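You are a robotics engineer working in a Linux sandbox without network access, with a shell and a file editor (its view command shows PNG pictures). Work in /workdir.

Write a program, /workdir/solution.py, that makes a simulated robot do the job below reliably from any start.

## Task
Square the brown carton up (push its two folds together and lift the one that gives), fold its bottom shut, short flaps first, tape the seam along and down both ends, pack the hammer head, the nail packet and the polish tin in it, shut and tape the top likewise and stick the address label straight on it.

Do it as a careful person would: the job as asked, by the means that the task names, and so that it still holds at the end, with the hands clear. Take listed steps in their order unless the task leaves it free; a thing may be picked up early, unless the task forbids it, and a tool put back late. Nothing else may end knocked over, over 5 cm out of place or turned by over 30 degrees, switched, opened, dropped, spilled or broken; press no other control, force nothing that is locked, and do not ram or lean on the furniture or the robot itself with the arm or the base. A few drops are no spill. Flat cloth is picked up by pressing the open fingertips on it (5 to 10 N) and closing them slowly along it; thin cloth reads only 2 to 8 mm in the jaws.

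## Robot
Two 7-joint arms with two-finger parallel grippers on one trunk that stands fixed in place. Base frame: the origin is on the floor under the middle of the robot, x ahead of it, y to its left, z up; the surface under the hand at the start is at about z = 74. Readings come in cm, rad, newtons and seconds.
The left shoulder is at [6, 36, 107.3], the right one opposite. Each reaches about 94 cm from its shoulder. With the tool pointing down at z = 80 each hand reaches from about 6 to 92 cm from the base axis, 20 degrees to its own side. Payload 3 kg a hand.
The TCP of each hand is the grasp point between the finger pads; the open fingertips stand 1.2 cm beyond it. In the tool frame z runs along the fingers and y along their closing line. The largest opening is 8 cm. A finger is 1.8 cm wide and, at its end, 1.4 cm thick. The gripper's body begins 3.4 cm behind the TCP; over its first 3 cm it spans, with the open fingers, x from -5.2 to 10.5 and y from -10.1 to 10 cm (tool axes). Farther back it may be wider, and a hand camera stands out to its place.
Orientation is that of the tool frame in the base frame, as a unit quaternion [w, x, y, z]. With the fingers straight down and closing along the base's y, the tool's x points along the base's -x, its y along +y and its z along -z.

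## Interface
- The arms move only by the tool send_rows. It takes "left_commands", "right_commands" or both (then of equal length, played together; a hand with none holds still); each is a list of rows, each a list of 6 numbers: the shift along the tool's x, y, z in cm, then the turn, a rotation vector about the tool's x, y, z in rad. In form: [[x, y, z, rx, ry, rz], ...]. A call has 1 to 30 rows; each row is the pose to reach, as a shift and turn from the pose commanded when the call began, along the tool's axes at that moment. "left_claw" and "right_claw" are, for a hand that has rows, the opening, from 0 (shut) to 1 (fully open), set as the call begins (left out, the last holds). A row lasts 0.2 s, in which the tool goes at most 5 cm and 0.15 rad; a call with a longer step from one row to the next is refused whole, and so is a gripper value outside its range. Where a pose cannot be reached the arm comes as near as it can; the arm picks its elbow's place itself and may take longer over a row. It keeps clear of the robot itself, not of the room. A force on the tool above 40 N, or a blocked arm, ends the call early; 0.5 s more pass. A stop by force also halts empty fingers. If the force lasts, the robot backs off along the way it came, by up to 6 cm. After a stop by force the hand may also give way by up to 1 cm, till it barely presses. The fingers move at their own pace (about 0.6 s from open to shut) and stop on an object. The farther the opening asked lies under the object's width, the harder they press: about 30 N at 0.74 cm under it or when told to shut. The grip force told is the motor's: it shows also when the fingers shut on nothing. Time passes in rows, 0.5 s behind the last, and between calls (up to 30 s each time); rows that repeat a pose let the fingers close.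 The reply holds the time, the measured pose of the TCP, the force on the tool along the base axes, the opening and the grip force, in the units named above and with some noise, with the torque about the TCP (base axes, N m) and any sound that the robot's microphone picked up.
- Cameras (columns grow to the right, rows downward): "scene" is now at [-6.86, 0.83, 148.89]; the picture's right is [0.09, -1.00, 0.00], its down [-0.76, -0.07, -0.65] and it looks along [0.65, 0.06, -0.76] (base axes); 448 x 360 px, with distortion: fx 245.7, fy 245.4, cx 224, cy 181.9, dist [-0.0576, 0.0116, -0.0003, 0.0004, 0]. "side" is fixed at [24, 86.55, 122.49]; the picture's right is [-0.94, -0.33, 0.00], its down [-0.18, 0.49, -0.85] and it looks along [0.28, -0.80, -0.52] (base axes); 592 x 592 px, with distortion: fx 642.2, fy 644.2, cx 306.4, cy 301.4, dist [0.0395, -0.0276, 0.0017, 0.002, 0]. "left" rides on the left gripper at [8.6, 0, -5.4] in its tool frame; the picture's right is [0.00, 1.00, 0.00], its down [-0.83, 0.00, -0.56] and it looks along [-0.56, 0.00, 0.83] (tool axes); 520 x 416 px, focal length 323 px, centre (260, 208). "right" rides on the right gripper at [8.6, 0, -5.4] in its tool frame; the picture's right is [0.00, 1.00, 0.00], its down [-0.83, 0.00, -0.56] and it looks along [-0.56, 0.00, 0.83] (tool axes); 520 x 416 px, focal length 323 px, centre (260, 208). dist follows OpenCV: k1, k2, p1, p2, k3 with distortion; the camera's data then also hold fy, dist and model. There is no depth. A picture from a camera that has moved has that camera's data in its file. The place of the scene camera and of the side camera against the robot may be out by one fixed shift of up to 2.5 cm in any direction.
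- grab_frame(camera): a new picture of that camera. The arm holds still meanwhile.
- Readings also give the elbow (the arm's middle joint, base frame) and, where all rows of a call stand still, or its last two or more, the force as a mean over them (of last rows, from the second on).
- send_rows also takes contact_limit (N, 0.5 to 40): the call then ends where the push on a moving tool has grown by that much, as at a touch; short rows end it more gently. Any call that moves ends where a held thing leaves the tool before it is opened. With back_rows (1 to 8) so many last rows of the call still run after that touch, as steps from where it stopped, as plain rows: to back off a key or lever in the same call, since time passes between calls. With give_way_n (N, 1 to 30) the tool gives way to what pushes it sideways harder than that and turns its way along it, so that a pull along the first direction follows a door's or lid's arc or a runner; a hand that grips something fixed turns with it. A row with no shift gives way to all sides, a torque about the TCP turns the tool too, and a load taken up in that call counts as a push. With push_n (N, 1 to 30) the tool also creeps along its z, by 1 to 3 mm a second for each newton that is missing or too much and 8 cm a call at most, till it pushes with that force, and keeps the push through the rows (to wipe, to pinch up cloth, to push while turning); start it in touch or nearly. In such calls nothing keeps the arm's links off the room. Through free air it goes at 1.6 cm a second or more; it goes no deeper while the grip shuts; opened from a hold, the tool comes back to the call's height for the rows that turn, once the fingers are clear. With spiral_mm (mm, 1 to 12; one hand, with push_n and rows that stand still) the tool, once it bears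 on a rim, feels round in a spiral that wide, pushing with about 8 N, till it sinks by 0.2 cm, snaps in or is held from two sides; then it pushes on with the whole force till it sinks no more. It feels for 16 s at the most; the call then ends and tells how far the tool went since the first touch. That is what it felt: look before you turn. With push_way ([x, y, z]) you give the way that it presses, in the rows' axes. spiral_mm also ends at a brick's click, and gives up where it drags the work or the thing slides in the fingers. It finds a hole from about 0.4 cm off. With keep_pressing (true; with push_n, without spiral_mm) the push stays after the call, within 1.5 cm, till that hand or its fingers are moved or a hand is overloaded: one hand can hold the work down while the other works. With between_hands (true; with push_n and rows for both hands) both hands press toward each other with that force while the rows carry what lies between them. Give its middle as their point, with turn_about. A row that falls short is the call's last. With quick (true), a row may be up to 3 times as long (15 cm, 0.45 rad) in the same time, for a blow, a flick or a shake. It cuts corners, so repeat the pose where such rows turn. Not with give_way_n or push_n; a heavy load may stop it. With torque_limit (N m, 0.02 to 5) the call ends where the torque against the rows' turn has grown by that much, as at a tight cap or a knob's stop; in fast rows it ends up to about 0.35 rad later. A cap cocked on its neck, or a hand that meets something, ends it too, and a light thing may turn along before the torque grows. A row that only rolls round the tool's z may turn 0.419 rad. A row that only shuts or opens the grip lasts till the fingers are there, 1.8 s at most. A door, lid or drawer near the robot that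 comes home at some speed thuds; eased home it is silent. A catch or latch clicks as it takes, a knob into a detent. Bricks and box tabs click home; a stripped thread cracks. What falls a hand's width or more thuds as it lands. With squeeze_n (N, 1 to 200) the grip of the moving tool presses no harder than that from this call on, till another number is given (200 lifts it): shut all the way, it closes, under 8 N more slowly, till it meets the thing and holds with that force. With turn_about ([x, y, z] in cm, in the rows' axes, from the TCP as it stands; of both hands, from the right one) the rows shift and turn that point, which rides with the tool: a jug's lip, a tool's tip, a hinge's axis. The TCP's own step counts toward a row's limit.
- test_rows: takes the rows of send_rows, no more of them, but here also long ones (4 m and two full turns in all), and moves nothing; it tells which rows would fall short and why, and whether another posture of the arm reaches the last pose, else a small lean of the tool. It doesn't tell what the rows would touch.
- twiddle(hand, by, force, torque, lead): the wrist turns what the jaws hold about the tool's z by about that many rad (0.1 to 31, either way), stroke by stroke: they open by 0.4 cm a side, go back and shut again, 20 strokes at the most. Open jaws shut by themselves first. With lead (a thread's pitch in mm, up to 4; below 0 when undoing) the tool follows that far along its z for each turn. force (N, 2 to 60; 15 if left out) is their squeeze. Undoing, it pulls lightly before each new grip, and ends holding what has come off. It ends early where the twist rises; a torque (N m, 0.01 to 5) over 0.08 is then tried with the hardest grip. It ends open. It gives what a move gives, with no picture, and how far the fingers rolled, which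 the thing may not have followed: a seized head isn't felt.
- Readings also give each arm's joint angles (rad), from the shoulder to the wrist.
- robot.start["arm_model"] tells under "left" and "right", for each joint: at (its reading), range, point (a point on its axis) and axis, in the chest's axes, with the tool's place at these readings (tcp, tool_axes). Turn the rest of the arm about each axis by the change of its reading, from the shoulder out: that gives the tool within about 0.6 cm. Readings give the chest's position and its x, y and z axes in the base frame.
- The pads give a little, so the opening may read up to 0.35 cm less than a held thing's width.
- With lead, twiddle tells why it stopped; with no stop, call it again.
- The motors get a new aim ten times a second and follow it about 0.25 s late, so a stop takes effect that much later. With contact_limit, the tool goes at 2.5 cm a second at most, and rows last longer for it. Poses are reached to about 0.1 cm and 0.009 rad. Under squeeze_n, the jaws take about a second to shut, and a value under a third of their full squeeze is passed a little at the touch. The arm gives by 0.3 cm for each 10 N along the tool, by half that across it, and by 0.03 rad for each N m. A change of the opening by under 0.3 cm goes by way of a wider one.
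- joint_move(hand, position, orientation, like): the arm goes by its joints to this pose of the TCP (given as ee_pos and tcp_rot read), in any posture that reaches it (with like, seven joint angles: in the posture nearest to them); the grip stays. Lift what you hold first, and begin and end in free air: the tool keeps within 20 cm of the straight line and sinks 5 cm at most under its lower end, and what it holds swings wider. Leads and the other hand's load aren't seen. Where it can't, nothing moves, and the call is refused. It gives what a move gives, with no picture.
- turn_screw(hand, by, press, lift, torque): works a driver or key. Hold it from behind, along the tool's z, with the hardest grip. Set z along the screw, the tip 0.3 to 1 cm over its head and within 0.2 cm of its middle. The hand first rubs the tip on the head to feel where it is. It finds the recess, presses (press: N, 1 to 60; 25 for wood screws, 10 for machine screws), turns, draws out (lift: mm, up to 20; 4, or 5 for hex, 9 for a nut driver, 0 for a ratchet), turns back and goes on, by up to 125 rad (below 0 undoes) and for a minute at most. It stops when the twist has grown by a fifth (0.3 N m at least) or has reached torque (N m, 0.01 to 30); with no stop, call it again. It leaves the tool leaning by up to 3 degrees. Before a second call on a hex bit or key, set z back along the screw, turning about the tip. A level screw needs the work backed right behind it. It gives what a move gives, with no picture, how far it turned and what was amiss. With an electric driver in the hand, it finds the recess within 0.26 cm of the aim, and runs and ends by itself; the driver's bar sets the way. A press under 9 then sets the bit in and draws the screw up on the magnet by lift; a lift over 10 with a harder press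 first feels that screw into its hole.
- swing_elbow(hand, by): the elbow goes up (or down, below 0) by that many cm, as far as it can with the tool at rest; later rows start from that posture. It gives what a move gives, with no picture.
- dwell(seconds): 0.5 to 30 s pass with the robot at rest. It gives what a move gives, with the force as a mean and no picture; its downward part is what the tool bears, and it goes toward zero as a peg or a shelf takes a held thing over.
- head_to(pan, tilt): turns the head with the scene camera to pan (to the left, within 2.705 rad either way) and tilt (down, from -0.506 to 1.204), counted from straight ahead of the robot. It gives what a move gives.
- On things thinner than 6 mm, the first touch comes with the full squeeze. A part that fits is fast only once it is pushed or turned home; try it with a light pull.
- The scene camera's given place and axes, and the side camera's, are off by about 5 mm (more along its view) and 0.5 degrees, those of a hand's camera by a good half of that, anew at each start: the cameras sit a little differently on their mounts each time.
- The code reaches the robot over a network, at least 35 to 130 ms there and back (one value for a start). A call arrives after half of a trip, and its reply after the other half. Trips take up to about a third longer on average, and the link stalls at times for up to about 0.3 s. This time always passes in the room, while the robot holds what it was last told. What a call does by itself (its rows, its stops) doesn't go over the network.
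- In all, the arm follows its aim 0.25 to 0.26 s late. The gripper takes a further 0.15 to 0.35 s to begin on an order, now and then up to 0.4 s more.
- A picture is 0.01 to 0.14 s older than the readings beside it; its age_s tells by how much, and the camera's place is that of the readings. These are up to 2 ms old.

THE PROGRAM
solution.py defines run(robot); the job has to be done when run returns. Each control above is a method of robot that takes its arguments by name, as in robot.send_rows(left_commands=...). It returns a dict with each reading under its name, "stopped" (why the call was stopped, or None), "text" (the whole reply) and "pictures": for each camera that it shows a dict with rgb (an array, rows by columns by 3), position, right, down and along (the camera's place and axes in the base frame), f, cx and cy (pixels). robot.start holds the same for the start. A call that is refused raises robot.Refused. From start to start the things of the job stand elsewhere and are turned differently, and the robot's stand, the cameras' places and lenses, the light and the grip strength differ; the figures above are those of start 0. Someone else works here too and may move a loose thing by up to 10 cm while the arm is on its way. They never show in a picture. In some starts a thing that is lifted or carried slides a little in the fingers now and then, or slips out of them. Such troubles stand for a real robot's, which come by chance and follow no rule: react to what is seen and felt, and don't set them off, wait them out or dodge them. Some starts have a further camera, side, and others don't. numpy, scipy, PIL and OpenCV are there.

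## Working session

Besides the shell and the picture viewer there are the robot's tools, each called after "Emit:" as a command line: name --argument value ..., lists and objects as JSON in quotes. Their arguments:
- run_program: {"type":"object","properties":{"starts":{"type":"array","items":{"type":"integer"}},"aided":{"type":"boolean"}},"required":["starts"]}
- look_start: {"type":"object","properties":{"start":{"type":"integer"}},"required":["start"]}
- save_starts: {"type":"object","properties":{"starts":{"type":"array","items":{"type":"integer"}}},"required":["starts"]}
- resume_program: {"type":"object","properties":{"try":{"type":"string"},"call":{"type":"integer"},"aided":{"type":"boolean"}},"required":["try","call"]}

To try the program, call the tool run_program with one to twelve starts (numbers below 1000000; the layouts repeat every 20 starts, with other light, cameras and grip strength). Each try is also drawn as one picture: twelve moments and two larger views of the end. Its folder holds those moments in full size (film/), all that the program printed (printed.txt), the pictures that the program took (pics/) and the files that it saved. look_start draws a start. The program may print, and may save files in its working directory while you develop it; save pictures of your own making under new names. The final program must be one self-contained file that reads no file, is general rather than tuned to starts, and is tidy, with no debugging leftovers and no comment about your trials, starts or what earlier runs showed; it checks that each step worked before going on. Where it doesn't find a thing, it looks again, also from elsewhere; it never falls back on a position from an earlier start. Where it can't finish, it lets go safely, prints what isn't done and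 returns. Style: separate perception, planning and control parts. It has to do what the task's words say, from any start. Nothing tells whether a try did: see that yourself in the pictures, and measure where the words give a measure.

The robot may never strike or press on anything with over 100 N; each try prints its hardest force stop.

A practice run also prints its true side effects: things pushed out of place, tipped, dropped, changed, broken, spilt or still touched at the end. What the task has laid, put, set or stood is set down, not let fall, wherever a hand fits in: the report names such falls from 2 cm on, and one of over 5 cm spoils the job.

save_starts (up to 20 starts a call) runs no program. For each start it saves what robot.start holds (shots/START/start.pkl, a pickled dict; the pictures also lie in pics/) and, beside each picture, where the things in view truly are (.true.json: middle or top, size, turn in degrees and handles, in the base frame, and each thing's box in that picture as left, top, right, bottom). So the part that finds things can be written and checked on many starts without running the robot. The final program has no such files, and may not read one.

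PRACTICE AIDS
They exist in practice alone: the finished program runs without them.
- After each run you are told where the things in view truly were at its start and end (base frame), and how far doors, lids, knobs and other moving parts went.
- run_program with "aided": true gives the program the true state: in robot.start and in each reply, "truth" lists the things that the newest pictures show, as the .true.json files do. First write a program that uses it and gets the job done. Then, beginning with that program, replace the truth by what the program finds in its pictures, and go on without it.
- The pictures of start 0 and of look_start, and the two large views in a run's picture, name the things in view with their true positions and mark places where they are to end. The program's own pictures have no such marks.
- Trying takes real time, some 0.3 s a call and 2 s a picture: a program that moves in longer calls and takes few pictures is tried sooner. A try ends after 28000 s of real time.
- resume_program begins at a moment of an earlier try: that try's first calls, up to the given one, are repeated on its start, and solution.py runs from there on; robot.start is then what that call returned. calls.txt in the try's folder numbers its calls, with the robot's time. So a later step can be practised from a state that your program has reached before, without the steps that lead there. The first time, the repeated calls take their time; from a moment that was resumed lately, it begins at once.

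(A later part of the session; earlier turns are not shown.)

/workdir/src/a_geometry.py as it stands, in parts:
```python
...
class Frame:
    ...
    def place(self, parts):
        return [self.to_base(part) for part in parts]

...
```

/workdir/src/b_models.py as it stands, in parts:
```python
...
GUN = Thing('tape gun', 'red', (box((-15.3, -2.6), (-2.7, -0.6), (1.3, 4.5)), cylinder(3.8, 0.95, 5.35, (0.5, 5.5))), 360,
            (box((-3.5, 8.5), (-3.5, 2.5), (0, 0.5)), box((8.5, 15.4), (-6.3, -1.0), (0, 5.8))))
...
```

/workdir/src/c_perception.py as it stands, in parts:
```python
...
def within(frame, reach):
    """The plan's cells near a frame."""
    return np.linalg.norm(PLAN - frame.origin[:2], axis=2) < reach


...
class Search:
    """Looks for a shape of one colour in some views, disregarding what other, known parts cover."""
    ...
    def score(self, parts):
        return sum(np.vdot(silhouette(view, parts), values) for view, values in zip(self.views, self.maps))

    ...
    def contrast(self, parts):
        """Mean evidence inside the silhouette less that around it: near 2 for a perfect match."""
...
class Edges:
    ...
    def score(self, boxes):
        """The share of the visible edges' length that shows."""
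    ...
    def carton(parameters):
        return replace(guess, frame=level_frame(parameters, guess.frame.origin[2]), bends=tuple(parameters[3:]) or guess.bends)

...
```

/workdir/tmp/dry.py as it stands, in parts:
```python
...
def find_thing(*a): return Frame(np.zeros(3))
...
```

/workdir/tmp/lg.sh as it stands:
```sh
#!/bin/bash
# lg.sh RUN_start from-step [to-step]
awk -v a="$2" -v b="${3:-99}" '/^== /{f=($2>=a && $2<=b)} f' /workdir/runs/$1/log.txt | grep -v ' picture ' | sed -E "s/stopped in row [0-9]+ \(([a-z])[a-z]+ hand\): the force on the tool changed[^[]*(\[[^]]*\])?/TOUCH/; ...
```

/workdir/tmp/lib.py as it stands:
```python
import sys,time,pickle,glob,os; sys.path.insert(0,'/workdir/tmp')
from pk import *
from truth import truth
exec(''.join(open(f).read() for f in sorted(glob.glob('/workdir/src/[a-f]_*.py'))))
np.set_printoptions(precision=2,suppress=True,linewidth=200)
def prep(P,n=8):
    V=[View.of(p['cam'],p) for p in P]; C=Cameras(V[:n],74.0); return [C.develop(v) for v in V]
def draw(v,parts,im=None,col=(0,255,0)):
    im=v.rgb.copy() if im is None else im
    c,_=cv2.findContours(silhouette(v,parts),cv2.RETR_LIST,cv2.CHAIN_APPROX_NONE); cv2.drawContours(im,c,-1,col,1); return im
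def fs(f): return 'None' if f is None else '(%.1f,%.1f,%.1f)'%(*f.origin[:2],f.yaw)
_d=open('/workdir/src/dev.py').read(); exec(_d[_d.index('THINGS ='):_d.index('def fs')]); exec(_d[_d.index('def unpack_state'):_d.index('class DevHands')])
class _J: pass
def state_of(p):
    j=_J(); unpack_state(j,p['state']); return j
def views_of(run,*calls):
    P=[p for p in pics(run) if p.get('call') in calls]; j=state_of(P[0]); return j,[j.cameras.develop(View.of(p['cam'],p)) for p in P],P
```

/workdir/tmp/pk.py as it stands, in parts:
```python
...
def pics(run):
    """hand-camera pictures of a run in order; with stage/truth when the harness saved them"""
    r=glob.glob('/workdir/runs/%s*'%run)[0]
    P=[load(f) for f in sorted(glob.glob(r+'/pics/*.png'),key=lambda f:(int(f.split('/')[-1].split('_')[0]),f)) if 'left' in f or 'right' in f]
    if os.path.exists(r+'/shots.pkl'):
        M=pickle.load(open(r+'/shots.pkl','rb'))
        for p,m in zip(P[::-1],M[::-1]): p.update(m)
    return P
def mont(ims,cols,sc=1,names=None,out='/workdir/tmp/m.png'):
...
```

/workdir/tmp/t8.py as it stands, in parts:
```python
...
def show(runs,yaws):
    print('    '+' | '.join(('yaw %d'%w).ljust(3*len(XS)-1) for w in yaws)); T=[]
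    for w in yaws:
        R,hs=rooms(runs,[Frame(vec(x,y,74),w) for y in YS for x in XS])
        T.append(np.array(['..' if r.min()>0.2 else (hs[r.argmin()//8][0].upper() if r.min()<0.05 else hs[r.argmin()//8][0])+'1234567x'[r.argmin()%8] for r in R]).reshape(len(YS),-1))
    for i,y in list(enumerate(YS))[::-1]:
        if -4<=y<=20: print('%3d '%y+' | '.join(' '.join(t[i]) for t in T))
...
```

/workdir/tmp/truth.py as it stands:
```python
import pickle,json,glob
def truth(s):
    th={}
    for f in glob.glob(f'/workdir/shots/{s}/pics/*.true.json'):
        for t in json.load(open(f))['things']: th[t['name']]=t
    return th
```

```bash
cd /workdir && for s in 28 29; do echo "#### $s"; W=200 tmp/lg.sh 054_start$s 2 2; done
```

```text
#### 28
== 2 square the carton up site (47.0,14.0,-2.5)
48 s2 L[47.3 32.4 2.3] F[0. 0.2 0. ] T0.02 w4.80 R[45.9 -5.5 2.4] F[0.4 -0.7 0.6] T0.02 w4.80 
49 s2 L[47.1 31.7 1.4] F[0.6 0.3 0.7] T0.03 w4.80 R[45.9 -4.8 1.5] F[0.3 0.4 0.5] T0.04 w4.80 
50 s2 L[47. 31.3 1.5] F[0.9 11.1 -0.1] T0.16 w4.80 R[46. -4.5 1.5] F[-1.1 -12.4 1.4] T0.12 w4.80 
51 s2 L[47. 31.4 1.5] F[0.5 11.8 -1.4] T0.18 w4.80 R[46. -4.4 2.5] F[-0.3 -11.8 0.9] T0.21 w4.80 
52 s2 L[47.1 31.2 1.4] F[0.3 33.6 0.6] T0.52 w4.80 R[46.1 -4.4 2.5] F[-1.4 -34. 2.7] T0.43 w4.80 
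53 s2 L[47.1 31.3 1.5] F[1.1 19.3 0.9] T0.32 w4.80 R[46. -4.4 2.5] F[-0.6 -20.3 1.2] T0.25 w4.80 
54 s2 L[47.1 31.5 1.5] F[-0.7 11.5 -1.3] T0.23 w4.80 R[45.9 -2.8 7.8] F[-0.4 -10.9 3.8] T0.16 w4.80 
 TROUBLE the fold did not give ['square_up', 'check']
55 s2 L[47. 31.7 5.6] F[0.2 2.7 -1.3] T0.04 w4.80 R[46. -2.6 11.6] F[1.1 -3.2 0.3] T0.05 w4.80 
56 s2 L[47.1 32.1 2.4] F[-0.4 -0.2 -0.6] T0.02 w4.80 R[46. -5.8 2.4] F[-0.5 -0.9 0.1] T0.02 w4.80 
57 s2 L[47. 31.7 1.4] F[-0.6 0.4 0. ] T0.02 w4.80 R[45.9 -4.9 1.5] F[-0.2 0.7 1.3] T0.05 w4.80 
58 s2 L[47.1 31.4 1.5] F[0.5 12.5 -0.6] T0.18 w4.80 R[46. -4.5 1.3] F[ 0.2 -13.4 0.5] T0.18 w4.80 
59 s2 L[47.1 31.3 1.5] F[0.2 11.9 -0.4] T0.17 w4.80 R[46. -4.3 2.6] F[ 0.4 -10.9 2.1] T0.14 w4.80 
60 s2 L[47. 31.3 1.5] F[1.3 35.4 -0.8] T0.45 w4.80 R[46.1 -4.4 2.7] F[-2.3 -33.3 6.4] T0.61 w4.80 
61 s2 L[47. 31.3 1.5] F[1. 20.4 0.6] T0.25 w4.80 R[46. -4.3 2.7] F[-0.4 -21.9 4.2] T0.38 w4.80 
62 s2 L[47. 31.2 1.6] F[0.9 2.7 -0.8] T0.04 w4.80 R[46. -2.6 7.7] F[-0.4 -3.1 0.5] T0.09 w4.80 
63 s2 L[-0.2 10.9 1.8] F[0.3 2.3 -2.4] T0.01 w4.79 R[-0.1 -15.6 13.4] F[0.1 -1.6 0.9] T0.04 w4.80 
64 s2 L[-0.2 7.7 12.5] F[0.7 1.1 0. ] T0.04 w4.80 R[-0. -10.5 13.3] F[-0.3 -0.9 -0.6] T0.06 w4.80 
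65 s2 L[-0.2 7.1 13.6] F[-0. 6.4 0.3] T0.07 w4.80 R[-0.1 -10.1 13.2] F[0.4 -6.6 0.8] T0.10 w4.80 
66 s2 dwel L[-0.2 7.1 13.6] F[-0.4 7.1 -0.9] T0.06 w4.80 R[-0.1 -10.1 13.2] F[0.2 -6.9 0.9] T0.07 w4.80 
67 s2 L[-0.2 10.7 4.8] F[-0.6 0.5 -0.3] T0.02 w4.80 R[-0. -15. 13.] F[-0.4 -0. 0.1] T0.02 w4.80 
68 s2 L[-0.1 15.7 8. ] F[-0.2 0.5 0. ] T0.05 w4.80 R[ 0.1 -20.9 13.1] F[-0. 0.3 0.4] T0.04 w4.80 
69 s2 L[-6.1 17.9 32.8] F[-0.3 -0.4 0. ] T0.04 w8.00 R[ 9.5 -12.4 32.8] F[-0.7 0.3 0. ] T0.04 w8.01 
70 s2 join L[-5.9 18.5 32.8] F[0.2 0.3 0.1] T0.02 w8.00 R[ 9.5 -12.4 32.7] F[-0.2 0.2 0.1] T0.01 w8.01 
 carton (46.1,10.1,-0.4) [84.] true (45.9,9.9,0.0) bbf=0 btf=0 bw=96 fbf=-0 ftf=0 lbf=0 ltf=0 lw=84 rbf=0 rtf=0 rw=84
#### 29
== 2 square the carton up site (43.0,14.0,-5.0)
38 s2 L[44.6 33. 2.2] F[0.2 -0.7 -0.7] T0.02 w4.78 R[41.5 -4.8 2.5] F[-0.4 0. 0.3] T0.03 w4.79 
39 s2 L[44.6 32.3 1.4] F[-1. 0.4 0.4] T0.02 w4.78 R[41.5 -4. 1.5] F[0.5 -0.5 0.1] T0.06 w4.79 
40 s2 L[44.6 32. 1.4] F[1.3 15.2 0.7] T0.18 w4.78 R[41.6 -3.7 1.4] F[-2.8 -15.3 3.4] T0.13 w4.79 
41 s2 L[44.6 31.9 1.4] F[1.5 13.4 -0.9] T0.21 w4.78 R[41.6 -3.7 2.5] F[-0.8 -13.2 1. ] T0.04 w4.79 
42 s2 L[44.7 31.9 1.4] F[0.2 2.9 -0.2] T0.05 w4.78 R[41.6 -3.7 2.3] F[0. -2.7 0.2] T0.04 w4.76 stopped in row 12 (left hand): FORCE at 40 N
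 TROUBLE a move was stopped (stopped in row 12 (left hand): FORCE at 40 N
43 s2 L[44.7 32.3 5.3] F[0.5 -0.6 -0.4] T0.02 w4.78 R[41.7 -3.5 6.4] F[-0.4 -0.2 -0.1] T0.05 w4.79 
44 s2 L[44.9 33.5 2.3] F[-0.5 -0.3 -0.2] T0.03 w4.78 R[42. -4.7 2.5] F[-0.7 0.8 0.9] T0.02 w4.79 
45 s2 L[44.9 32.7 1.4] F[0.5 0. 0.1] T0.01 w4.78 R[42. -4.2 1.6] F[-0.4 0.2 1. ] T0.03 w4.79 
46 s2 L[44.8 32.1 1.5] F[0. 7.3 1.8] T0.12 w4.80 R[42.1 -3.6 1.7] F[-0.3 -7.3 2.2] T0.06 w4.79 
47 s2 L[44.8 32.1 1.5] F[0. 6.9 0.5] T0.12 w4.80 R[42. -3.6 2.7] F[-0.4 -6. 0.6] T0.04 w4.79 
48 s2 L[44.9 32. 1.5] F[1.6 28.7 -0.3] T0.56 w4.80 R[42.1 -3.6 2.7] F[-1.9 -28.2 1.6] T0.23 w4.79 
49 s2 L[44.9 32. 1.5] F[-0.2 15.1 -0.6] T0.34 w4.80 R[42. -3.6 2.8] F[-1.1 -13.8 0.8] T0.13 w4.79 
50 s2 L[44.8 32.4 1.7] F[0.3 4.8 -1.3] T0.10 w4.80 R[42.3 -2. 7.8] F[-0.4 -5.2 0. ] T0.12 w4.79 
51 s2 L[-0. 11.4 1.9] F[-0.3 1.2 -1.5] T0.03 w4.81 R[-0. -15.4 13.7] F[-0.5 -3.2 4.3] T0.06 w4.79 
52 s2 L[0.1 8.2 12.7] F[0.6 2.3 1.1] T0.02 w4.81 R[-0. -10.2 13.4] F[0.5 -1.5 0.4] T0.02 w4.79 
53 s2 L[0.1 7.6 13.5] F[0.1 2.4 -0.6] T0.03 w4.81 R[0.1 -9.7 13.3] F[-0. -1.1 0.7] T0.03 w4.79 
54 s2 dwel L[0.1 7.6 13.5] F[-0.7 1.7 0.1] T0.04 w4.81 R[0.1 -9.7 13.3] F[-0.6 -1.2 0.3] T0.05 w4.79 
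55 s2 L[0.1 11.3 4.9] F[0.6 0.1 0.5] T0.08 w4.81 R[-0. -15. 13.1] F[0.3 0.1 -1.2] T0.02 w4.79 
56 s2 L[-0. 16.4 7.9] F[0.4 0.5 0.6] T0.05 w4.81 R[-0. -20.9 13.1] F[-0.6 0.6 -0.6] T0.04 w4.79 
57 s2 L[-3.3 18. 32.8] F[-0.4 1.1 0.2] T0.05 w8.01 R[13.4 -12.2 33. ] F[0.5 0.3 -0.1] T0.05 w7.97 
58 s2 join L[-3.3 18. 32.8] F[-1. -0.4 0. ] T0.02 w8.01 R[13.4 -12.2 33. ] F[0. -0.4 0. ] T0.04 w7.97 
 carton (43.3,11.1,-3.8) [83.] true (43.2,10.9,-3.2) bbf=0 btf=0 bw=97 fbf=0 ftf=0 lbf=0 ltf=0 lw=83 rbf=0 rtf=-0 rw=83
```

```bash
cd /workdir && for s in 20 21 22 24 26 27; do echo "#### $s"; W=200 tmp/lg.sh 054_start$s 2 2 | sed -n '4,13p;$p' | sed -E 's/ w4\.[0-9]+//g; s/ s2 / /' | cut -c1-110; done
```

```text
#### 20
56 L[45.2 31.9 1.4] F[0.8 7.4 0.6] T0.11 R[41.9 -3.8 1.3] F[-1.1 -8.1 1.8] T0.06 
57 L[45.2 31.9 1.4] F[0.7 6.9 -0.7] T0.11 R[41.9 -3.7 2.6] F[-0.9 -6.5 -0.4] T0.06 
58 L[45.3 31.8 1.4] F[2.4 31.8 -0.9] T0.56 R[41.9 -3.8 2.3] F[-1.9 -31.3 2.6] T0.23 
59 L[45.2 31.8 1.4] F[1.9 17.2 -1.7] T0.32 R[41.9 -3.7 2.5] F[-1.2 -17.9 0.5] T0.14 
60 L[45.2 32.1 1.5] F[0. 5.7 -0.2] T0.07 R[42. -2.1 7.7] F[-0.8 -6.5 1.1] T0.07 
61 L[0.4 11.4 1.7] F[-0.6 2.3 -1.8] T0.06 R[ 0. -15.5 13.3] F[0.2 -0.7 0.6] T0.07 
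62 L[0.3 8.2 12.6] F[-0.5 1. -0.2] T0.06 R[ 0.1 -10.3 13.2] F[0. -1.6 -0.2] T0.07 
63 L[0.4 7.5 13.4] F[-0.2 3.6 -0.2] T0.04 R[0.2 -9.7 13.1] F[0.2 -3.4 0.7] T0.02 
64 dwel L[0.4 7.5 13.4] F[-0.1 3.4 -0.3] T0.08 R[0.2 -9.7 13.1] F[-0.4 -3.4 -0.2] T0.04 
65 L[0.3 11.2 4.8] F[-0.2 0.7 -0.9] T0.02 R[ 0.2 -14.9 13. ] F[0.5 0.3 -0.1] T0.04 
 carton (43.1,10.9,-5.0) [83.] true (42.8,10.8,-3.2) bbf=0 btf=0 bw=97 fbf=0 ftf=0 lbf=0 ltf=0 lw=83 rbf=0 rtf
#### 21
24 L[43.1 31.9 1.5] F[-0.6 9.2 -0.9] T0.18 R[45.1 -4. 1.4] F[-0.1 -10.5 -0.4] T0.07 
25 L[43.1 31.9 1.5] F[-1.3 10.3 -1.1] T0.20 R[45.2 -3.9 2.5] F[ 1.5 -10.9 0.1] T0.08 
26 L[43.2 31.7 1.5] F[-3.1 33.7 1. ] T0.45 R[45.3 -3.9 2.4] F[ 1.9 -32.9 2. ] T0.40 
27 L[43.1 31.8 1.5] F[-0.7 18.5 -0.5] T0.22 R[45.2 -3.8 2.5] F[ 1.2 -18.6 0.5] T0.19 
28 L[43.1 32.1 1.6] F[-0.6 8.1 -0.4] T0.13 R[45.1 -2.2 7.7] F[0.1 -8.4 2.2] T0.19 
29 L[0. 11.3 1.8] F[-1.3 2.4 -0.3] T0.05 R[ 0. -15.3 13.3] F[0.6 -2.9 0.5] T0.05 
30 L[0. 8.1 12.6] F[0.3 1.4 0.2] T0.04 R[ 0. -10.1 13.2] F[0.3 -0.9 -0.1] T0.04 
31 L[0.1 7.5 13.5] F[-0.4 4.1 0.2] T0.06 R[0.1 -9.7 13.1] F[0.5 -5.5 0.4] T0.05 
32 dwel L[0.1 7.5 13.5] F[0.2 5.1 0.6] T0.06 R[0.1 -9.7 13.1] F[0.4 -4.5 -0.4] T0.08 
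33 L[0. 11.1 4.9] F[-0.4 0.3 -0.2] T0.02 R[ 0. -14.8 13. ] F[0.1 0.7 1.1] T0.04 
 carton (44.4,10.5,3.5) [84.] true (44.2,10.7,3.4) bbf=0 btf=0 bw=97 fbf=0 ftf=0 lbf=0 ltf=0 lw=83 rbf=0 rtf=0
#### 22
32 L[47.2 27. 1.3] F[0.3 9.6 -0.4] T0.13 R[47.6 -8.8 1.4] F[-0.1 -8.6 0.2] T0.11 
33 L[47.2 27. 1.3] F[-0.6 9.6 -0.4] T0.14 R[47.5 -8.8 2.6] F[ 0.4 -10.1 0.3] T0.13 
34 L[47.2 26.9 1.3] F[0. 33.3 -0.1] T0.55 R[47.6 -8.8 2.5] F[-0.1 -32.9 2.5] T0.40 
35 L[47.2 26.9 1.3] F[-0.6 20.7 -1.9] T0.32 R[47.6 -8.8 2.6] F[ 0. -20.4 1.1] T0.25 
36 L[47.1 27.2 1.5] F[0.6 8.2 -1.6] T0.15 R[47.6 -7.2 7.8] F[-0.2 -7.6 1.8] T0.16 
37 L[-0.1 11.3 1.6] F[0.2 2.3 -1. ] T0.02 R[-0. -15.3 13.4] F[-0.1 -1.6 0.8] T0.03 
38 L[-0. 8.1 12.5] F[-0. -0.2 -1.5] T0.05 R[-0. -10.1 13.3] F[0.4 -1.1 0.5] T0.05 
39 L[-0.1 7.5 13.4] F[-0.1 5.1 0.2] T0.06 R[0.1 -9.7 13.2] F[0.4 -5.3 0.5] T0.06 
40 dwel L[-0.1 7.5 13.5] F[-0.6 5.3 1.4] T0.03 R[0.1 -9.7 13.2] F[0.2 -5.7 0.2] T0.07 
41 L[-0.1 11.1 4.8] F[0.3 -0.4 -0.5] T0.03 R[ 0. -14.8 13. ] F[0.4 -0.4 -0.7] T0.04 
 carton (47.4,5.4,1.4) [82.] true (47.1,5.6,0.0) bbf=0 btf=0 bw=97 fbf=0 ftf=0 lbf=0 ltf=0 lw=83 rbf=0 rtf=0 r
#### 24
 near: hands 18.9 fixed 1.5
32 L[42. 29.8 1.4] F[-0.4 9.8 -0.9] T0.13 R[42.6 -6. 1.4] F[1.2 -9.7 0.4] T0.02 
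33 L[42. 29.8 1.4] F[0.9 9.9 -0.7] T0.14 R[42.6 -6. 2.5] F[ 0.6 -10.1 0.6] T0.08 
34 L[42. 29.7 1.5] F[-0.2 35.6 -1.1] T0.51 R[42.7 -6. 2.4] F[ 0.2 -34.9 1.4] T0.40 
35 L[42. 29.8 1.4] F[-0.4 18.1 -0.2] T0.24 R[42.7 -6. 2.6] F[ 0.2 -17.6 1.1] T0.33 
36 L[41.9 30. 1.5] F[0.4 7.9 -1.8] T0.08 R[42.7 -4.4 7.7] F[-0.1 -7. 1.5] T0.12 
37 L[-0.1 11.3 1.6] F[-0.6 1.5 -1.6] T0.06 R[-0. -15.3 13.3] F[-0.2 -1.1 0.9] T0.05 
38 L[-0. 8.1 12.6] F[0.5 2. -0.5] T0.04 R[ 0.1 -10.2 13.3] F[0.4 -0.7 0.5] T0.04 
39 L[0. 7.5 13.5] F[0.4 3.8 0. ] T0.03 R[-0. -9.7 13.2] F[1.2 -5.6 0.6] T0.08 
40 dwel L[0. 7.5 13.5] F[0.8 4.9 0. ] T0.04 R[-0. -9.7 13.2] F[0.5 -5.1 -0.2] T0.10 
 carton (42.5,8.3,2.3) [83.] true (42.2,8.4,0.0) bbf=0 btf=0 bw=97 fbf=0 ftf=0 lbf=0 ltf=0 lw=83 rbf=0 rtf=-0 
#### 26
 near: hands 20.4 fixed 0.9
47 L[47. 37.7 1.5] F[-0.5 -0.7 -0.3] T0.03 R[45.2 0.6 1.5] F[0.2 0.1 0.4] T0.03 
 near: hands 18.9 fixed 1.0
48 L[47. 37.1 1.5] F[1.4 4. 0.2] T0.10 R[45.3 1.3 1.4] F[0.5 -4.4 1. ] T0.08 
49 L[46.9 37. 1.5] F[0.5 3. -0.4] T0.06 R[45.3 1.3 2.6] F[-0.4 -2.1 -0.3] T0.07 
 near: hands 17.2 fixed 1.4
50 L[47.1 37. 1.5] F[1.3 24. -0.2] T0.31 R[45.4 1.3 2.4] F[-1.4 -24.4 0.6] T0.33 
51 L[47. 37.1 1.5] F[0. 14.3 3.6] T0.13 R[45.3 1.4 2.5] F[-1.3 -12.4 0.5] T0.16 
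 near: hands 18.3 fixed 1.1
52 L[47. 37.5 1.6] F[0.8 10.2 -2.3] T0.14 R[45.4 2.5 7.6] F[-1.2 -10.4 2.1] T0.18 
 carton (46.0,15.8,-1.4) [81.] true (45.8,15.8,-3.2) bbf=0 btf=0 bw=97 fbf=0 ftf=0 lbf=0 ltf=0 lw=83 rbf=0 rtf
#### 27
24 L[38.7 18. 1.5] F[1. 7.4 1.1] T0.10 R[39.8 -17.8 1.6] F[0.7 -8.7 2.5] T0.14 
25 L[38.7 18. 1.5] F[0. 8.4 -0.5] T0.10 R[39.8 -17.7 2.8] F[-0.7 -8.6 -0.2] T0.13 
26 L[38.8 17.9 1.4] F[-4.9 31.5 8.9] T0.38 R[39.9 -17.8 2.8] F[ 1. -30.9 2.2] T0.41 
27 L[38.8 17.9 1.4] F[-0.1 19. 4. ] T0.29 R[39.8 -17.8 2.8] F[ 0.6 -19.8 1. ] T0.20 
28 L[38.8 18.1 1.5] F[0.4 7.2 -0.9] T0.17 R[39.7 -16.2 7.9] F[-0.8 -7.5 1.2] T0.11 
29 L[0.2 11.5 1.7] F[-0.5 2.1 -1.8] T0.07 R[ 0.4 -15.2 13.6] F[0.4 -1.8 0.6] T0.07 
30 L[0. 8.4 12.7] F[0. 2. -0.3] T0.05 R[ 0.4 -10.1 13.4] F[0.2 -2.7 0.6] T0.05 
31 L[0.1 7.8 13.5] F[-0.7 4. -0.5] T0.05 R[0.5 -9.5 13.4] F[0.5 -4. -0.4] T0.04 
32 dwel L[0.1 7.8 13.5] F[-0.3 3.7 0.5] T0.04 R[0.5 -9.5 13.4] F[0.1 -2.9 0.2] T0.03 
33 L[0.2 11.3 4.8] F[-0.6 0. -0.3] T0.07 R[ 0.4 -14.7 13.1] F[0.7 -0.8 -0.2] T0.02 
 carton (39.3,-3.6,2.1) [84.] true (39.0,-3.4,3.6) bbf=0 btf=0 bw=96 fbf=0 ftf=0 lbf=0 ltf=0 lw=84 rbf=-0 rtf=
```

```bash
cd /workdir && W=190 tmp/lg.sh 054_start28 6 6 | sed -E 's/ s6 / /; s/L\[[^]]*\] F\[[^]]*\] T[0-9.]+ w6\.[0-9]+ R/R/' | sed -n '10,75p'
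```

```text
 near: hands 1.8 fixed 17.9
117 R[7.6 -3.6 17.8] F[-1.1 1.5 11.1] T0.08 w1.02 
 near: hands 1.9 fixed 17.9
118 p R[7.6 -3.6 17.8] F[0.5 1.2 11.4] T0.06 w1.02 
 near: hands 2.5 fixed 15.1
119 R[10.2 -11.6 25.2] F[0.4 -0.2 0.7] T0.05 w1.02 
120 R[ 7.9 -16.1 32.3] F[0.6 0.5 0.7] T0.02 w8.02 
121 join R[ 7.7 -16.4 32.8] F[-0.1 -0.4 0.3] T0.04 w8.02 
 carton (55.0,12.7,5.7) [90 90 90] true (54.8,12.8,3.2) bbf=90 btf=1 bw=93 fbf=90 ftf=0 lbf=97 ltf=0 lw=87 rbf=94 rtf=0 rw=87
123 R[ 0.8 -32.1 20.1] F[0.3 0.1 0.1] T0.02 w8.02 
 found tape gun (62.5,-16.6,10.4) [([62.4, -16.6], 10.0, 0)]
125 R[ 0.9 -31.9 7.3] F[0.4 0.4 0.3] T0.04 w4.81 
126 c R[ 0.9 -32.1 2.9] F[-0.2 0.1 1.3] T0.02 w4.81 
127 R[ 0.9 -32.1 2.9] F[0.8 0.4 0.2] T0.04 w2.19 
128 R[ 0.9 -31.7 29.4] F[-0.4 -0.2 -4. ] T0.25 w2.19 
130 R[17. -0.1 29.6] F[-0.5 0. -3.7] T0.11 w2.19 
131 c R[15.4 0. 29.6] F[0.3 -0.3 -4.2] T0.07 w2.19 TOUCH
132 R[15.1 0.1 29.8] F[4.3 0.6 -3. ] T0.61 w2.23 ['rip']
133 R[14.8 0.1 29.7] F[3.4 0.1 -4.8] T0.65 w2.27 
134 R[14.5 0. 29.6] F[3.8 -0.2 -4.6] T0.60 w2.28 
135 R[14.3 -0. 29.6] F[4.6 -0.9 -4.6] T0.65 w2.29 
136 R[14.2 -0.1 31. ] F[4.3 0.2 -4.1] T0.63 w2.31 ['rip']
137 R[14.2 -0.2 32.4] F[3.5 0.5 -4.8] T0.59 w2.31 
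138 R[14. -0.2 32.3] F[4.4 0.2 -3.9] T0.69 w2.32 
139 R[11.5 -0. 34.1] F[3.7 -0.9 -4.2] T0.57 w2.36 ['rip']
140 R[11.3 -0. 34. ] F[4.2 0.9 -3.3] T0.72 w2.36 
141 R[11.9 -0. 36.4] F[0. 0.1 -3.8] T0.08 w2.20 
142 R[11.5 -0.1 36. ] F[-0.9 0.2 -4.3] T0.11 w2.20 
143 p R[11.4 -0.1 35.8] F[1. -0.5 2.6] T0.13 w2.20 ['rip']
144 p R[9.3 0. 35.8] F[0.4 0.3 2.6] T0.11 w2.20 ['rip']
 near: hands 1.2 fixed 20.8
145 p R[6.9 -0.1 35.8] F[0.9 0. 0.1] T0.10 w2.20 ['rip']
 near: hands 1.1 fixed 10.2
146 L[0.1 6.2 17.8] F[0.2 0.7 0.3] T0.04 w6.39 
147 p L[0.2 6.1 17.7] F[-4. 0.4 17.2] T0.19 w6.44 
148 p R[-5.9 -0.1 35.6] F[1.3 0.4 4.5] T0.24 w2.20 ['rip, rip, rip, rip, rip']
149 p R[-20.3 -0.1 32. ] F[0.6 -0.3 2.4] T0.50 w2.20 ['rip, rip, rip, rip']
150 p R[-20.3 -0.1 32. ] F[-0.3 0.5 2.1] T0.49 w2.20 
151 R[-27.9 -0.1 25.1] F[0.1 0.2 -4.1] T0.27 w2.20 
152 R[-27.9 -0.1 25.1] F[0.2 0.5 -4.7] T0.29 w2.20 
153 c R[-27.2 -0.1 25.1] F[0.2 -0.6 -4. ] T0.27 w2.18 TOUCH
154 R[-27. -0. 25.] F[-2.5 -0.9 -3.8] T0.61 w2.18 
155 R[-26.9 -0. 25.1] F[-4.8 0.4 -2.9] T0.66 w2.19 
156 R[-26.9 0. 25.7] F[-2.9 -0. -4. ] T0.68 w2.22 
157 R[-26.8 -0. 25.7] F[-4.2 0.6 -4.4] T0.70 w2.23 
158 R[-26.7 -0.1 25.7] F[-5.7 0.2 -3.5] T0.69 w2.25 
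159 R[-26.7 -0.1 23.7] F[-3.8 -0.5 -4.2] T0.65 w2.30 ['rip']
160 R[-26.6 -0. 23.8] F[-4.4 0.3 -3.9] T0.69 w2.28 
161 R[-26.5 0. 22.1] F[-4.8 1.6 -4.5] T0.57 w2.30 ['rip']
162 R[-23.7 -0.2 25.9] F[0.3 0.5 -3.7] T0.26 w2.31 
163 R[-21.8 -0.1 27.9] F[0.3 0.4 -3.9] T0.25 w2.31 
164 R[-20.7 -0.2 28.7] F[-0.2 0.3 -5.1] T0.25 w2.31 
165 R[-20.1 -0.1 29. ] F[-0.4 0.5 -4. ] T0.18 w2.31 
166 R[-19.2 -0.2 29.5] F[-0.4 0.1 -4.4] T0.22 w2.31 
167 R[-18.5 -0.1 29.8] F[-0.5 -0.8 -4.7] T0.18 w2.31 
 TROUBLE the tape was not cut ['run_gun', 'tape_near_end', 'check']
168 R[-20.6 -0. 38.9] F[0.1 0.4 -4.4] T0.23 w2.32 ['snap']
169 R[ 0.8 -31.9 5.1] F[-0.3 -0.7 -4.3] T0.24 w2.20 
170 c R[ 0.8 -32. 4.7] F[-0.1 -0.2 -4.1] T0.32 w2.20 TOUCH
171 R[ 0.8 -32. 4.8] F[0.7 0.6 1.3] T0.01 w3.20 
172 R[ 1.1 -31.9 18.8] F[0.5 0.1 0.3] T0.06 w3.20 
173 R[ 7.3 -16.4 32.5] F[0.3 -0.1 -0.4] T0.04 w7.96 
174 join R[ 7. -16.5 32.9] F[-0.9 0.2 -0.5] T0.04 w7.96 
 carton (54.8,12.7,6.0) [90 90 90] true (54.8,12.8,3.6) bbf=90 btf=1 bw=93 fbf=90 ftf=0 lbf=97 ltf=0 lw=87 rbf=94 rtf=0 rw=87
176 R[ 1.1 -31.8 19.9] F[-0.2 -0.4 0.2] T0.00 w7.96 
 found tape gun (62.5,-17.0,9.5) [([62.4, -16.9], 9.0, 0)]
```

```bash
cd /workdir && for s in 20 21 22 24 26 28 29; do echo "#### $s"; W=290 tmp/lg.sh 054_start$s 6 13 | sed -E 's/ s(6|13) / /; s/L\[[^]]*\] F\[[^]]*\] T[0-9.]+ w6\.[0-9]+ R/R/' | grep -B2 -A1 snap | cut -c1-100; done
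```

```text
#### 20
185 R[-22.4 -0.1 27.9] F[-0.7 -0. -4.2] T0.22 w2.22 
186 R[-21.2 0. 28.6] F[-0.4 -0.6 -4.2] T0.30 w2.22 
187 R[-20.6 0.1 28.9] F[-0.2 -0.6 -4.3] T0.26 w2.21 ['snap']
188 R[1. -3.9 37.8] F[-0.1 -0.3 -4.5] T0.19 w2.18 
--
364 R[-23.8 -0.1 19.1] F[-3.9 -0.4 -3.8] T0.76 w2.22 ['rip']
365 R[-21.5 0.1 21. ] F[-2.7 -0.3 -3.8] T0.57 w2.22 
366 R[-20.5 0. 21.7] F[-2. 0.2 -3.4] T0.55 w2.22 ['snap']
367 R[1. -3.9 31.5] F[0.4 0.1 -4.8] T0.17 w2.17 
#### 21
120 R[-23.9 -0.1 25.9] F[-4.1 -0.4 -3.4] T0.65 w2.20 ['rip']
121 R[-21.6 -0. 27.9] F[-2.1 0.5 -4. ] T0.53 w2.20 
122 R[-20.7 -0. 28.5] F[-3. 0.1 -4. ] T0.59 w2.20 ['snap']
123 R[1.2 -4.1 38.2] F[-0. 1.1 -4.2] T0.17 w2.20 
--
294 R[-23.9 0. 19. ] F[-3.5 -0.4 -4. ] T0.79 w2.20 ['rip']
295 R[-21.4 0.1 21. ] F[-4.1 0.4 -3.7] T0.84 w2.20 
296 R[-20.4 0.1 21.7] F[-5.2 0.5 -3.7] T0.91 w2.20 ['snap']
297 R[1.1 -3.9 31.2] F[-0.4 0.4 -4.4] T0.12 w2.20 
#### 22
124 R[-24.4 0. 25.9] F[-3.7 -0.1 -4.1] T0.65 w2.20 ['rip']
125 R[-21.9 -0. 27.9] F[-3.2 -0.5 -4.4] T0.74 w2.20 
126 R[-20.9 -0. 28.6] F[-3.5 1. -2.5] T0.65 w2.20 ['snap']
127 R[1. -4.1 38.2] F[-0.9 0. -4.2] T0.19 w2.23 
--
276 R[-24. 0. 19.] F[-4.7 0.2 -4.2] T0.74 w2.19 ['rip']
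277 R[-21.6 0. 21. ] F[-1.8 -0. -3.5] T0.52 w2.19 
278 R[-20.5 0. 21.7] F[-2.9 0.2 -4. ] T0.61 w2.19 ['snap']
279 R[1.1 -4.2 31.2] F[-0.5 0.1 -3.8] T0.17 w2.18 
#### 24
127 R[-24.1 0.1 25.8] F[-3.5 0. -4.7] T0.72 w2.20 ['rip']
128 R[-21.9 0.1 27.8] F[-0.2 0.7 -3.5] T0.30 w2.22 
129 R[-20.8 0. 28.5] F[-2. 0. -4.] T0.51 w2.22 ['snap']
130 R[1.1 -3.8 38.2] F[0.2 -0.5 -4.3] T0.16 w2.18 
--
281 R[-24. -0. 18.9] F[-3.8 -0.1 -4.2] T0.76 w2.20 ['rip']
282 R[-21.5 -0. 21. ] F[-1. -0.9 -4.2] T0.58 w2.20 ['rip']
283 R[-20.6 0. 21.7] F[-2.8 0.6 -4.4] T0.62 w2.20 ['snap']
284 R[0.8 -4.1 31.3] F[0.2 -0. -3.4] T0.17 w2.19 
#### 26
144 R[-24. 0. 25.7] F[-3.6 -0.4 -4.3] T0.69 w2.19 
145 R[-21.7 -0.2 27.8] F[-1.6 1.1 -4.1] T0.38 w2.19 ['rip']
146 R[-20.8 -0.1 28.6] F[-0. -0.4 -4.6] T0.25 w2.19 ['snap']
147 R[1. -4.4 38. ] F[0.2 0.2 -4.4] T0.20 w2.19 
#### 28
167 R[-18.5 -0.1 29.8] F[-0.5 -0.8 -4.7] T0.18 w2.31 
 TROUBLE the tape was not cut ['run_gun', 'tape_near_end', 'check']
168 R[-20.6 -0. 38.9] F[0.1 0.4 -4.4] T0.23 w2.32 ['snap']
169 R[ 0.8 -31.9 5.1] F[-0.3 -0.7 -4.3] T0.24 w2.20 
--
223 R[-18.2 0.1 29.7] F[-0.9 0.3 -4.2] T0.17 w2.40 
 TROUBLE the tape was not cut ['run_gun', 'tape_near_end', 'check']
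224 R[-20.2 0.2 38.7] F[0.3 -0. -4.2] T0.19 w2.38 ['snap']
225 R[ 0.7 -32.4 5.4] F[0.2 0.4 -3.1] T0.16 w2.21 
#### 29
146 R[-18.5 0. 29.7] F[-0. -0.2 -4.3] T0.19 w2.23 
 TROUBLE the tape was not cut ['run_gun', 'tape_near_end', 'check']
147 R[-20.6 -0. 38.8] F[0.6 0.7 -4.3] T0.23 w2.22 ['snap']
148 R[-3.3 -31.2 5.1] F[0.2 -0.2 -3.4] T0.30 w2.19 
--
185 R[-24.3 0. 25.9] F[-2.2 0.3 -4.1] T0.60 w2.20 
186 R[-21.8 -0. 27.8] F[-1.9 -1.1 -3.8] T0.58 w2.20 
187 R[-21. -0. 28.4] F[-2.6 -0.1 -4.8] T0.56 w2.20 ['snap']
188 R[0.8 -3.9 38.2] F[0.9 -0.4 -4.7] T0.18 w2.20 
--
364 R[-23.9 -0.1 19. ] F[-3.2 0.1 -4.1] T0.72 w2.20 
365 R[-21.5 -0. 20.9] F[-1.6 -0.3 -4. ] T0.49 w2.20 ['rip']
366 R[-20.4 -0.1 21.7] F[-4.3 -0.1 -3.5] T0.70 w2.20 ['snap']
367 R[1.1 -4. 31.1] F[0.2 0.2 -4.6] T0.21 w2.19 
```

```bash
cd /workdir && grep -B9 -A12 "TROUBLE the right hand fell" runs/054_start26/log.txt | grep -v picture | cut -c1-260 | sed -E 's/  +/ /g'; grep -B7 -A12 "TROUBLE the fingers met" runs/054_start29/log.txt | grep -v picture | cut -c1-200 | sed -E 's/  +/ /g'
```

```text
232 s12 send L[15.7 9.7 22.3] F[0.1 0.2 -0.2] T0.04 w7.97 R[-16.1 -9.8 22. ] F[-0.4 -0.1 -0.2] T0.06 w7.97 
233 s12 send L[-2.1 16.8 32.4] F[0.1 -0. -0.1] T0.03 w7.97 R[ 3.9 -17.2 32.2] F[-0. 0.2 0.3] T0.05 w7.97 
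 carton (48.3,14.7,15.3) [ -94. -100. 83.] true (48.2,14.7,16.7) bbf=90 btf=-95 bw=92 fbf=90 ftf=-95 lbf=90 ltf=79 lw=88 rbf=90 rtf=81 rw=88
== 13 shut and tape the top site (48.0,15.0,12.5)
236 s13 send L[-0.1 3. 13.5] F[-0.3 -0.3 -0.1] T0.02 w7.97 
237 s13 send L[-0.1 3.2 9.8] F[1.2 -0.9 2.1] T0.04 w7.96 
238 s13 send R[-0.4 -15.7 5.2] F[-0.7 0.5 0.7] T0.06 w4.00 
 TROUBLE the right hand fell short ['shut_and_tape', 'shut_long_flaps', 'fold_long_flaps', 'travel', 'move', 'move']
239 s13 send L[0.1 4.4 13.5] F[-0.3 -0. 1.3] T0.05 w7.95 R[-0.3 -17.8 8.9] F[-0.2 0.8 0.2] T0.04 w4.00 
240 s13 send L[-1.8 16.7 32.7] F[0.2 -0.6 -1. ] T0.03 w7.95 R[ 4. -17.2 33.1] F[0.3 -1.3 0.5] T0.04 w7.98 
241 s13 send L[-1.7 16.7 32.7] F[0.6 -0.2 -1.1] T0.02 w7.95 R[ 4. -17.2 33.1] F[-0.8 -0.6 1.2] T0.02 w7.98 
 carton (48.3,14.6,16.1) [-98. -94. 82.] true (48.2,14.7,16.7) bbf=90 btf=-95 bw=92 fbf=90 ftf=-95 lbf=90 ltf=79 lw=88 rbf=90 rtf=81 rw=88
244 s13 send L[0.1 3.3 13.3] F[-0. 0.6 -0.6] T0.04 w7.95 
245 s13 send L[-0. 3.2 9.6] F[0.5 1.1 1.5] T0.06 w7.95 
246 s13 send R[ 0.2 -15.3 6.2] F[0.4 0.5 0.2] T0.04 w4.01 
247 s13 send L[-0. 3.1 9.6] F[-0.4 0.8 3. ] T0.02 w7.95 R[ 0.2 -15.3 6.2] F[0.3 -0.9 0.3] T0.00 w4.01 
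248 s13 send L[-0. 3.1 9.6] F[0.9 0.8 2.4] T0.05 w7.95 R[0.1 -8.2 14.6] F[1.2 -0.8 1.6] T0.07 w4.01 
249 s13 dwel L[-0. 3.1 9.6] F[0.5 -0.1 1.9] T0.04 w7.95 R[0.1 -8.2 14.6] F[0.9 -1.1 1.7] T0.06 w4.01 
== 11 pack the polish tin site (53.0,13.0,2.5)
254 s11 send R[-16.1 -65.6 35.1] F[-0.4 -1.2 -1.1] T0.04 w8.01 
255 s11 send L[-19.9 -30. 15.7] F[0.1 0.7 0.3] T0.03 w7.96 
 found polish tin (36.4,-18.8,-0.8) [([36.3, -18.7], 102.0, 0)]
257 s11 send L[-19.4 -30.1 7.2] F[0.2 -0.3 0.6] T0.04 w7.96 
258 s11 send c L[-19.5 -30.1 4.4] F[0.9 0.9 0.9] T0.08 w7.95 stopped in row 7 (left hand): the force on the tool changed by as much as was asked; the commanded pose now lies on the row's line, as fa
 TROUBLE the fingers met something beside the polish tin ['<lambda>', 'pack', 'take', 'check']
259 s11 send L[-19.7 -30.2 8.3] F[0.1 0.4 -0.9] T0.03 w7.96 R[-16. -65.5 39. ] F[0.3 -0.3 0.7] T0.03 w8.01 
260 s11 send L[-4.1 16.1 32.8] F[-0.6 0.3 0.1] T0.01 w7.96 R[ 6.4 -16.4 33. ] F[-0.1 0.3 -0.2] T0.01 w8.01 
261 s11 join L[-4.1 16.1 32.8] F[0.3 -0.3 -0.2] T0.02 w7.96 R[ 6.9 -16.6 32.8] F[-0.3 -0.3 -0.4] T0.03 w8.01 
 carton (53.0,13.1,5.5) [ -96. -100. 0.] true (53.1,13.0,8.0) bbf=90 btf=-97 bw=93 fbf=90 ftf=-94 lbf=90 ltf=0 lw=87 rbf=94 rtf=-0 rw=87
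264 s11 send R[-15.4 -65.8 35. ] F[0.3 -0.3 -0.4] T0.02 w8.01 
265 s11 send L[-19.6 -30.1 15.7] F[0.3 0.4 0.2] T0.04 w7.96 
 found polish tin (38.5,-23.5,-1.3) [([38.4, -23.4], 109.0, 0)]
267 s11 send R[-15.4 -65.8 35. ] F[-0.3 1.1 0.3] T0.03 w8.01 
268 s11 send L[-18.1 -34.8 15.7] F[-0.3 -0.1 -0.5] T0.04 w7.96 
```

```bash
cd /workdir && cat > tmp/g1.py <<'EOF'
exec(open('/workdir/tmp/lib.py').read())
P=pics('054_start20'); print([(p.get('call'),p['cam']) for p in P if p.get('stage')=='s6'][:8])
c=[p['call'] for p in P if p.get('stage')=='s6'][1]
j,V,Q=views_of('054_start20',c)
known=[part for t,F in j.places.items() if t is not GUN for part in F.place(t.bulk)]+j.carton.bulk
S=Search(V,'red',known)
f=find_thing(GUN,V,74,known,within(j.places[GUN],14)); print(fs(f),S.score(f.place(GUN.parts)),S.contrast(f.place(GUN.parts)),S.score(j.places[GUN].place(GUN.parts)),S.contrast(j.places[GUN].place(GUN.parts)))
im=draw(V[0],f.place(GUN.parts)); draw(V[0],j.places[GUN].place(GUN.parts),im,(255,255,0))
mont([im,np.uint8(127+127*S.maps[0])],2)
EOF
python tmp/g1.py
```

```text
[(117, 'right'), (119, 'right'), (121, 'right'), (124, 'right'), (126, 'right'), (128, 'right'), (130, 'right'), (133, 'right')]
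(64.6,-16.0,151.7) 9893.486 1.3142132236588338 15397.723 1.4389562854583389
```

View /workdir/tmp/m.png

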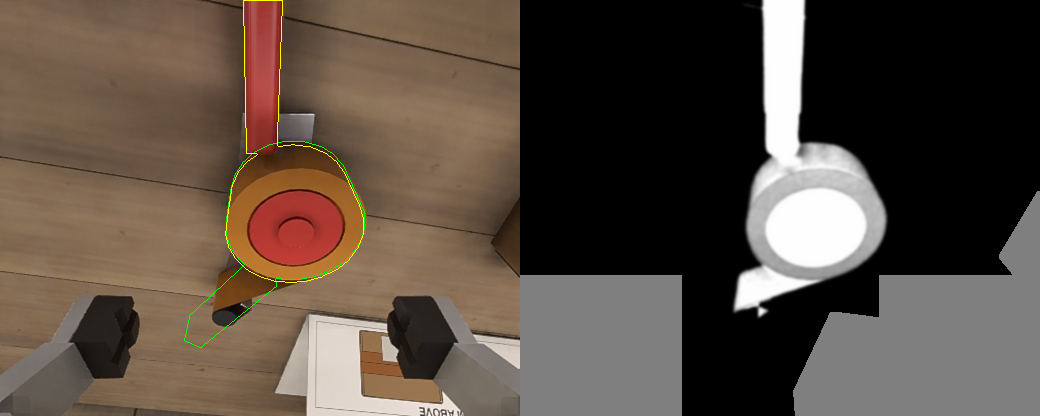

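```bash
cd /workdir && cat > tmp/g2.py <<'EOF'
exec(open('/workdir/tmp/lib.py').read())
P=pics('054_start21'); 
for st in ('s6','s9','s10','s11','s14'): print(st,[(p.get('call'),p['cam']) for p in P if p.get('stage')==st])
Q=[p for p in P if p.get('stage')=='s6'][2:3]+[[p for p in P if p.get('stage')==s][k] for s,k in (('s9',0),('s9',-3),('s10',-3),('s11',-3))]+[p for p in P if p.get('stage')=='s14']
show(Q[:12],4,0.85)
EOF
python tmp/g2.py
```

```text
s6 [(85, 'right'), (87, 'right'), (92, 'right'), (130, 'left'), (131, 'right'), (133, 'right'), (135, 'right')]
s9 [(156, 'left'), (166, 'left'), (169, 'left'), (170, 'right')]
s10 [(172, 'left'), (182, 'left'), (186, 'left'), (187, 'right')]
s11 [(189, 'right'), (199, 'right'), (202, 'left'), (203, 'right')]
s14 [(311, 'left'), (316, 'left'), (319, 'left'), (320, 'right'), (337, 'left'), (338, 'right')]
```

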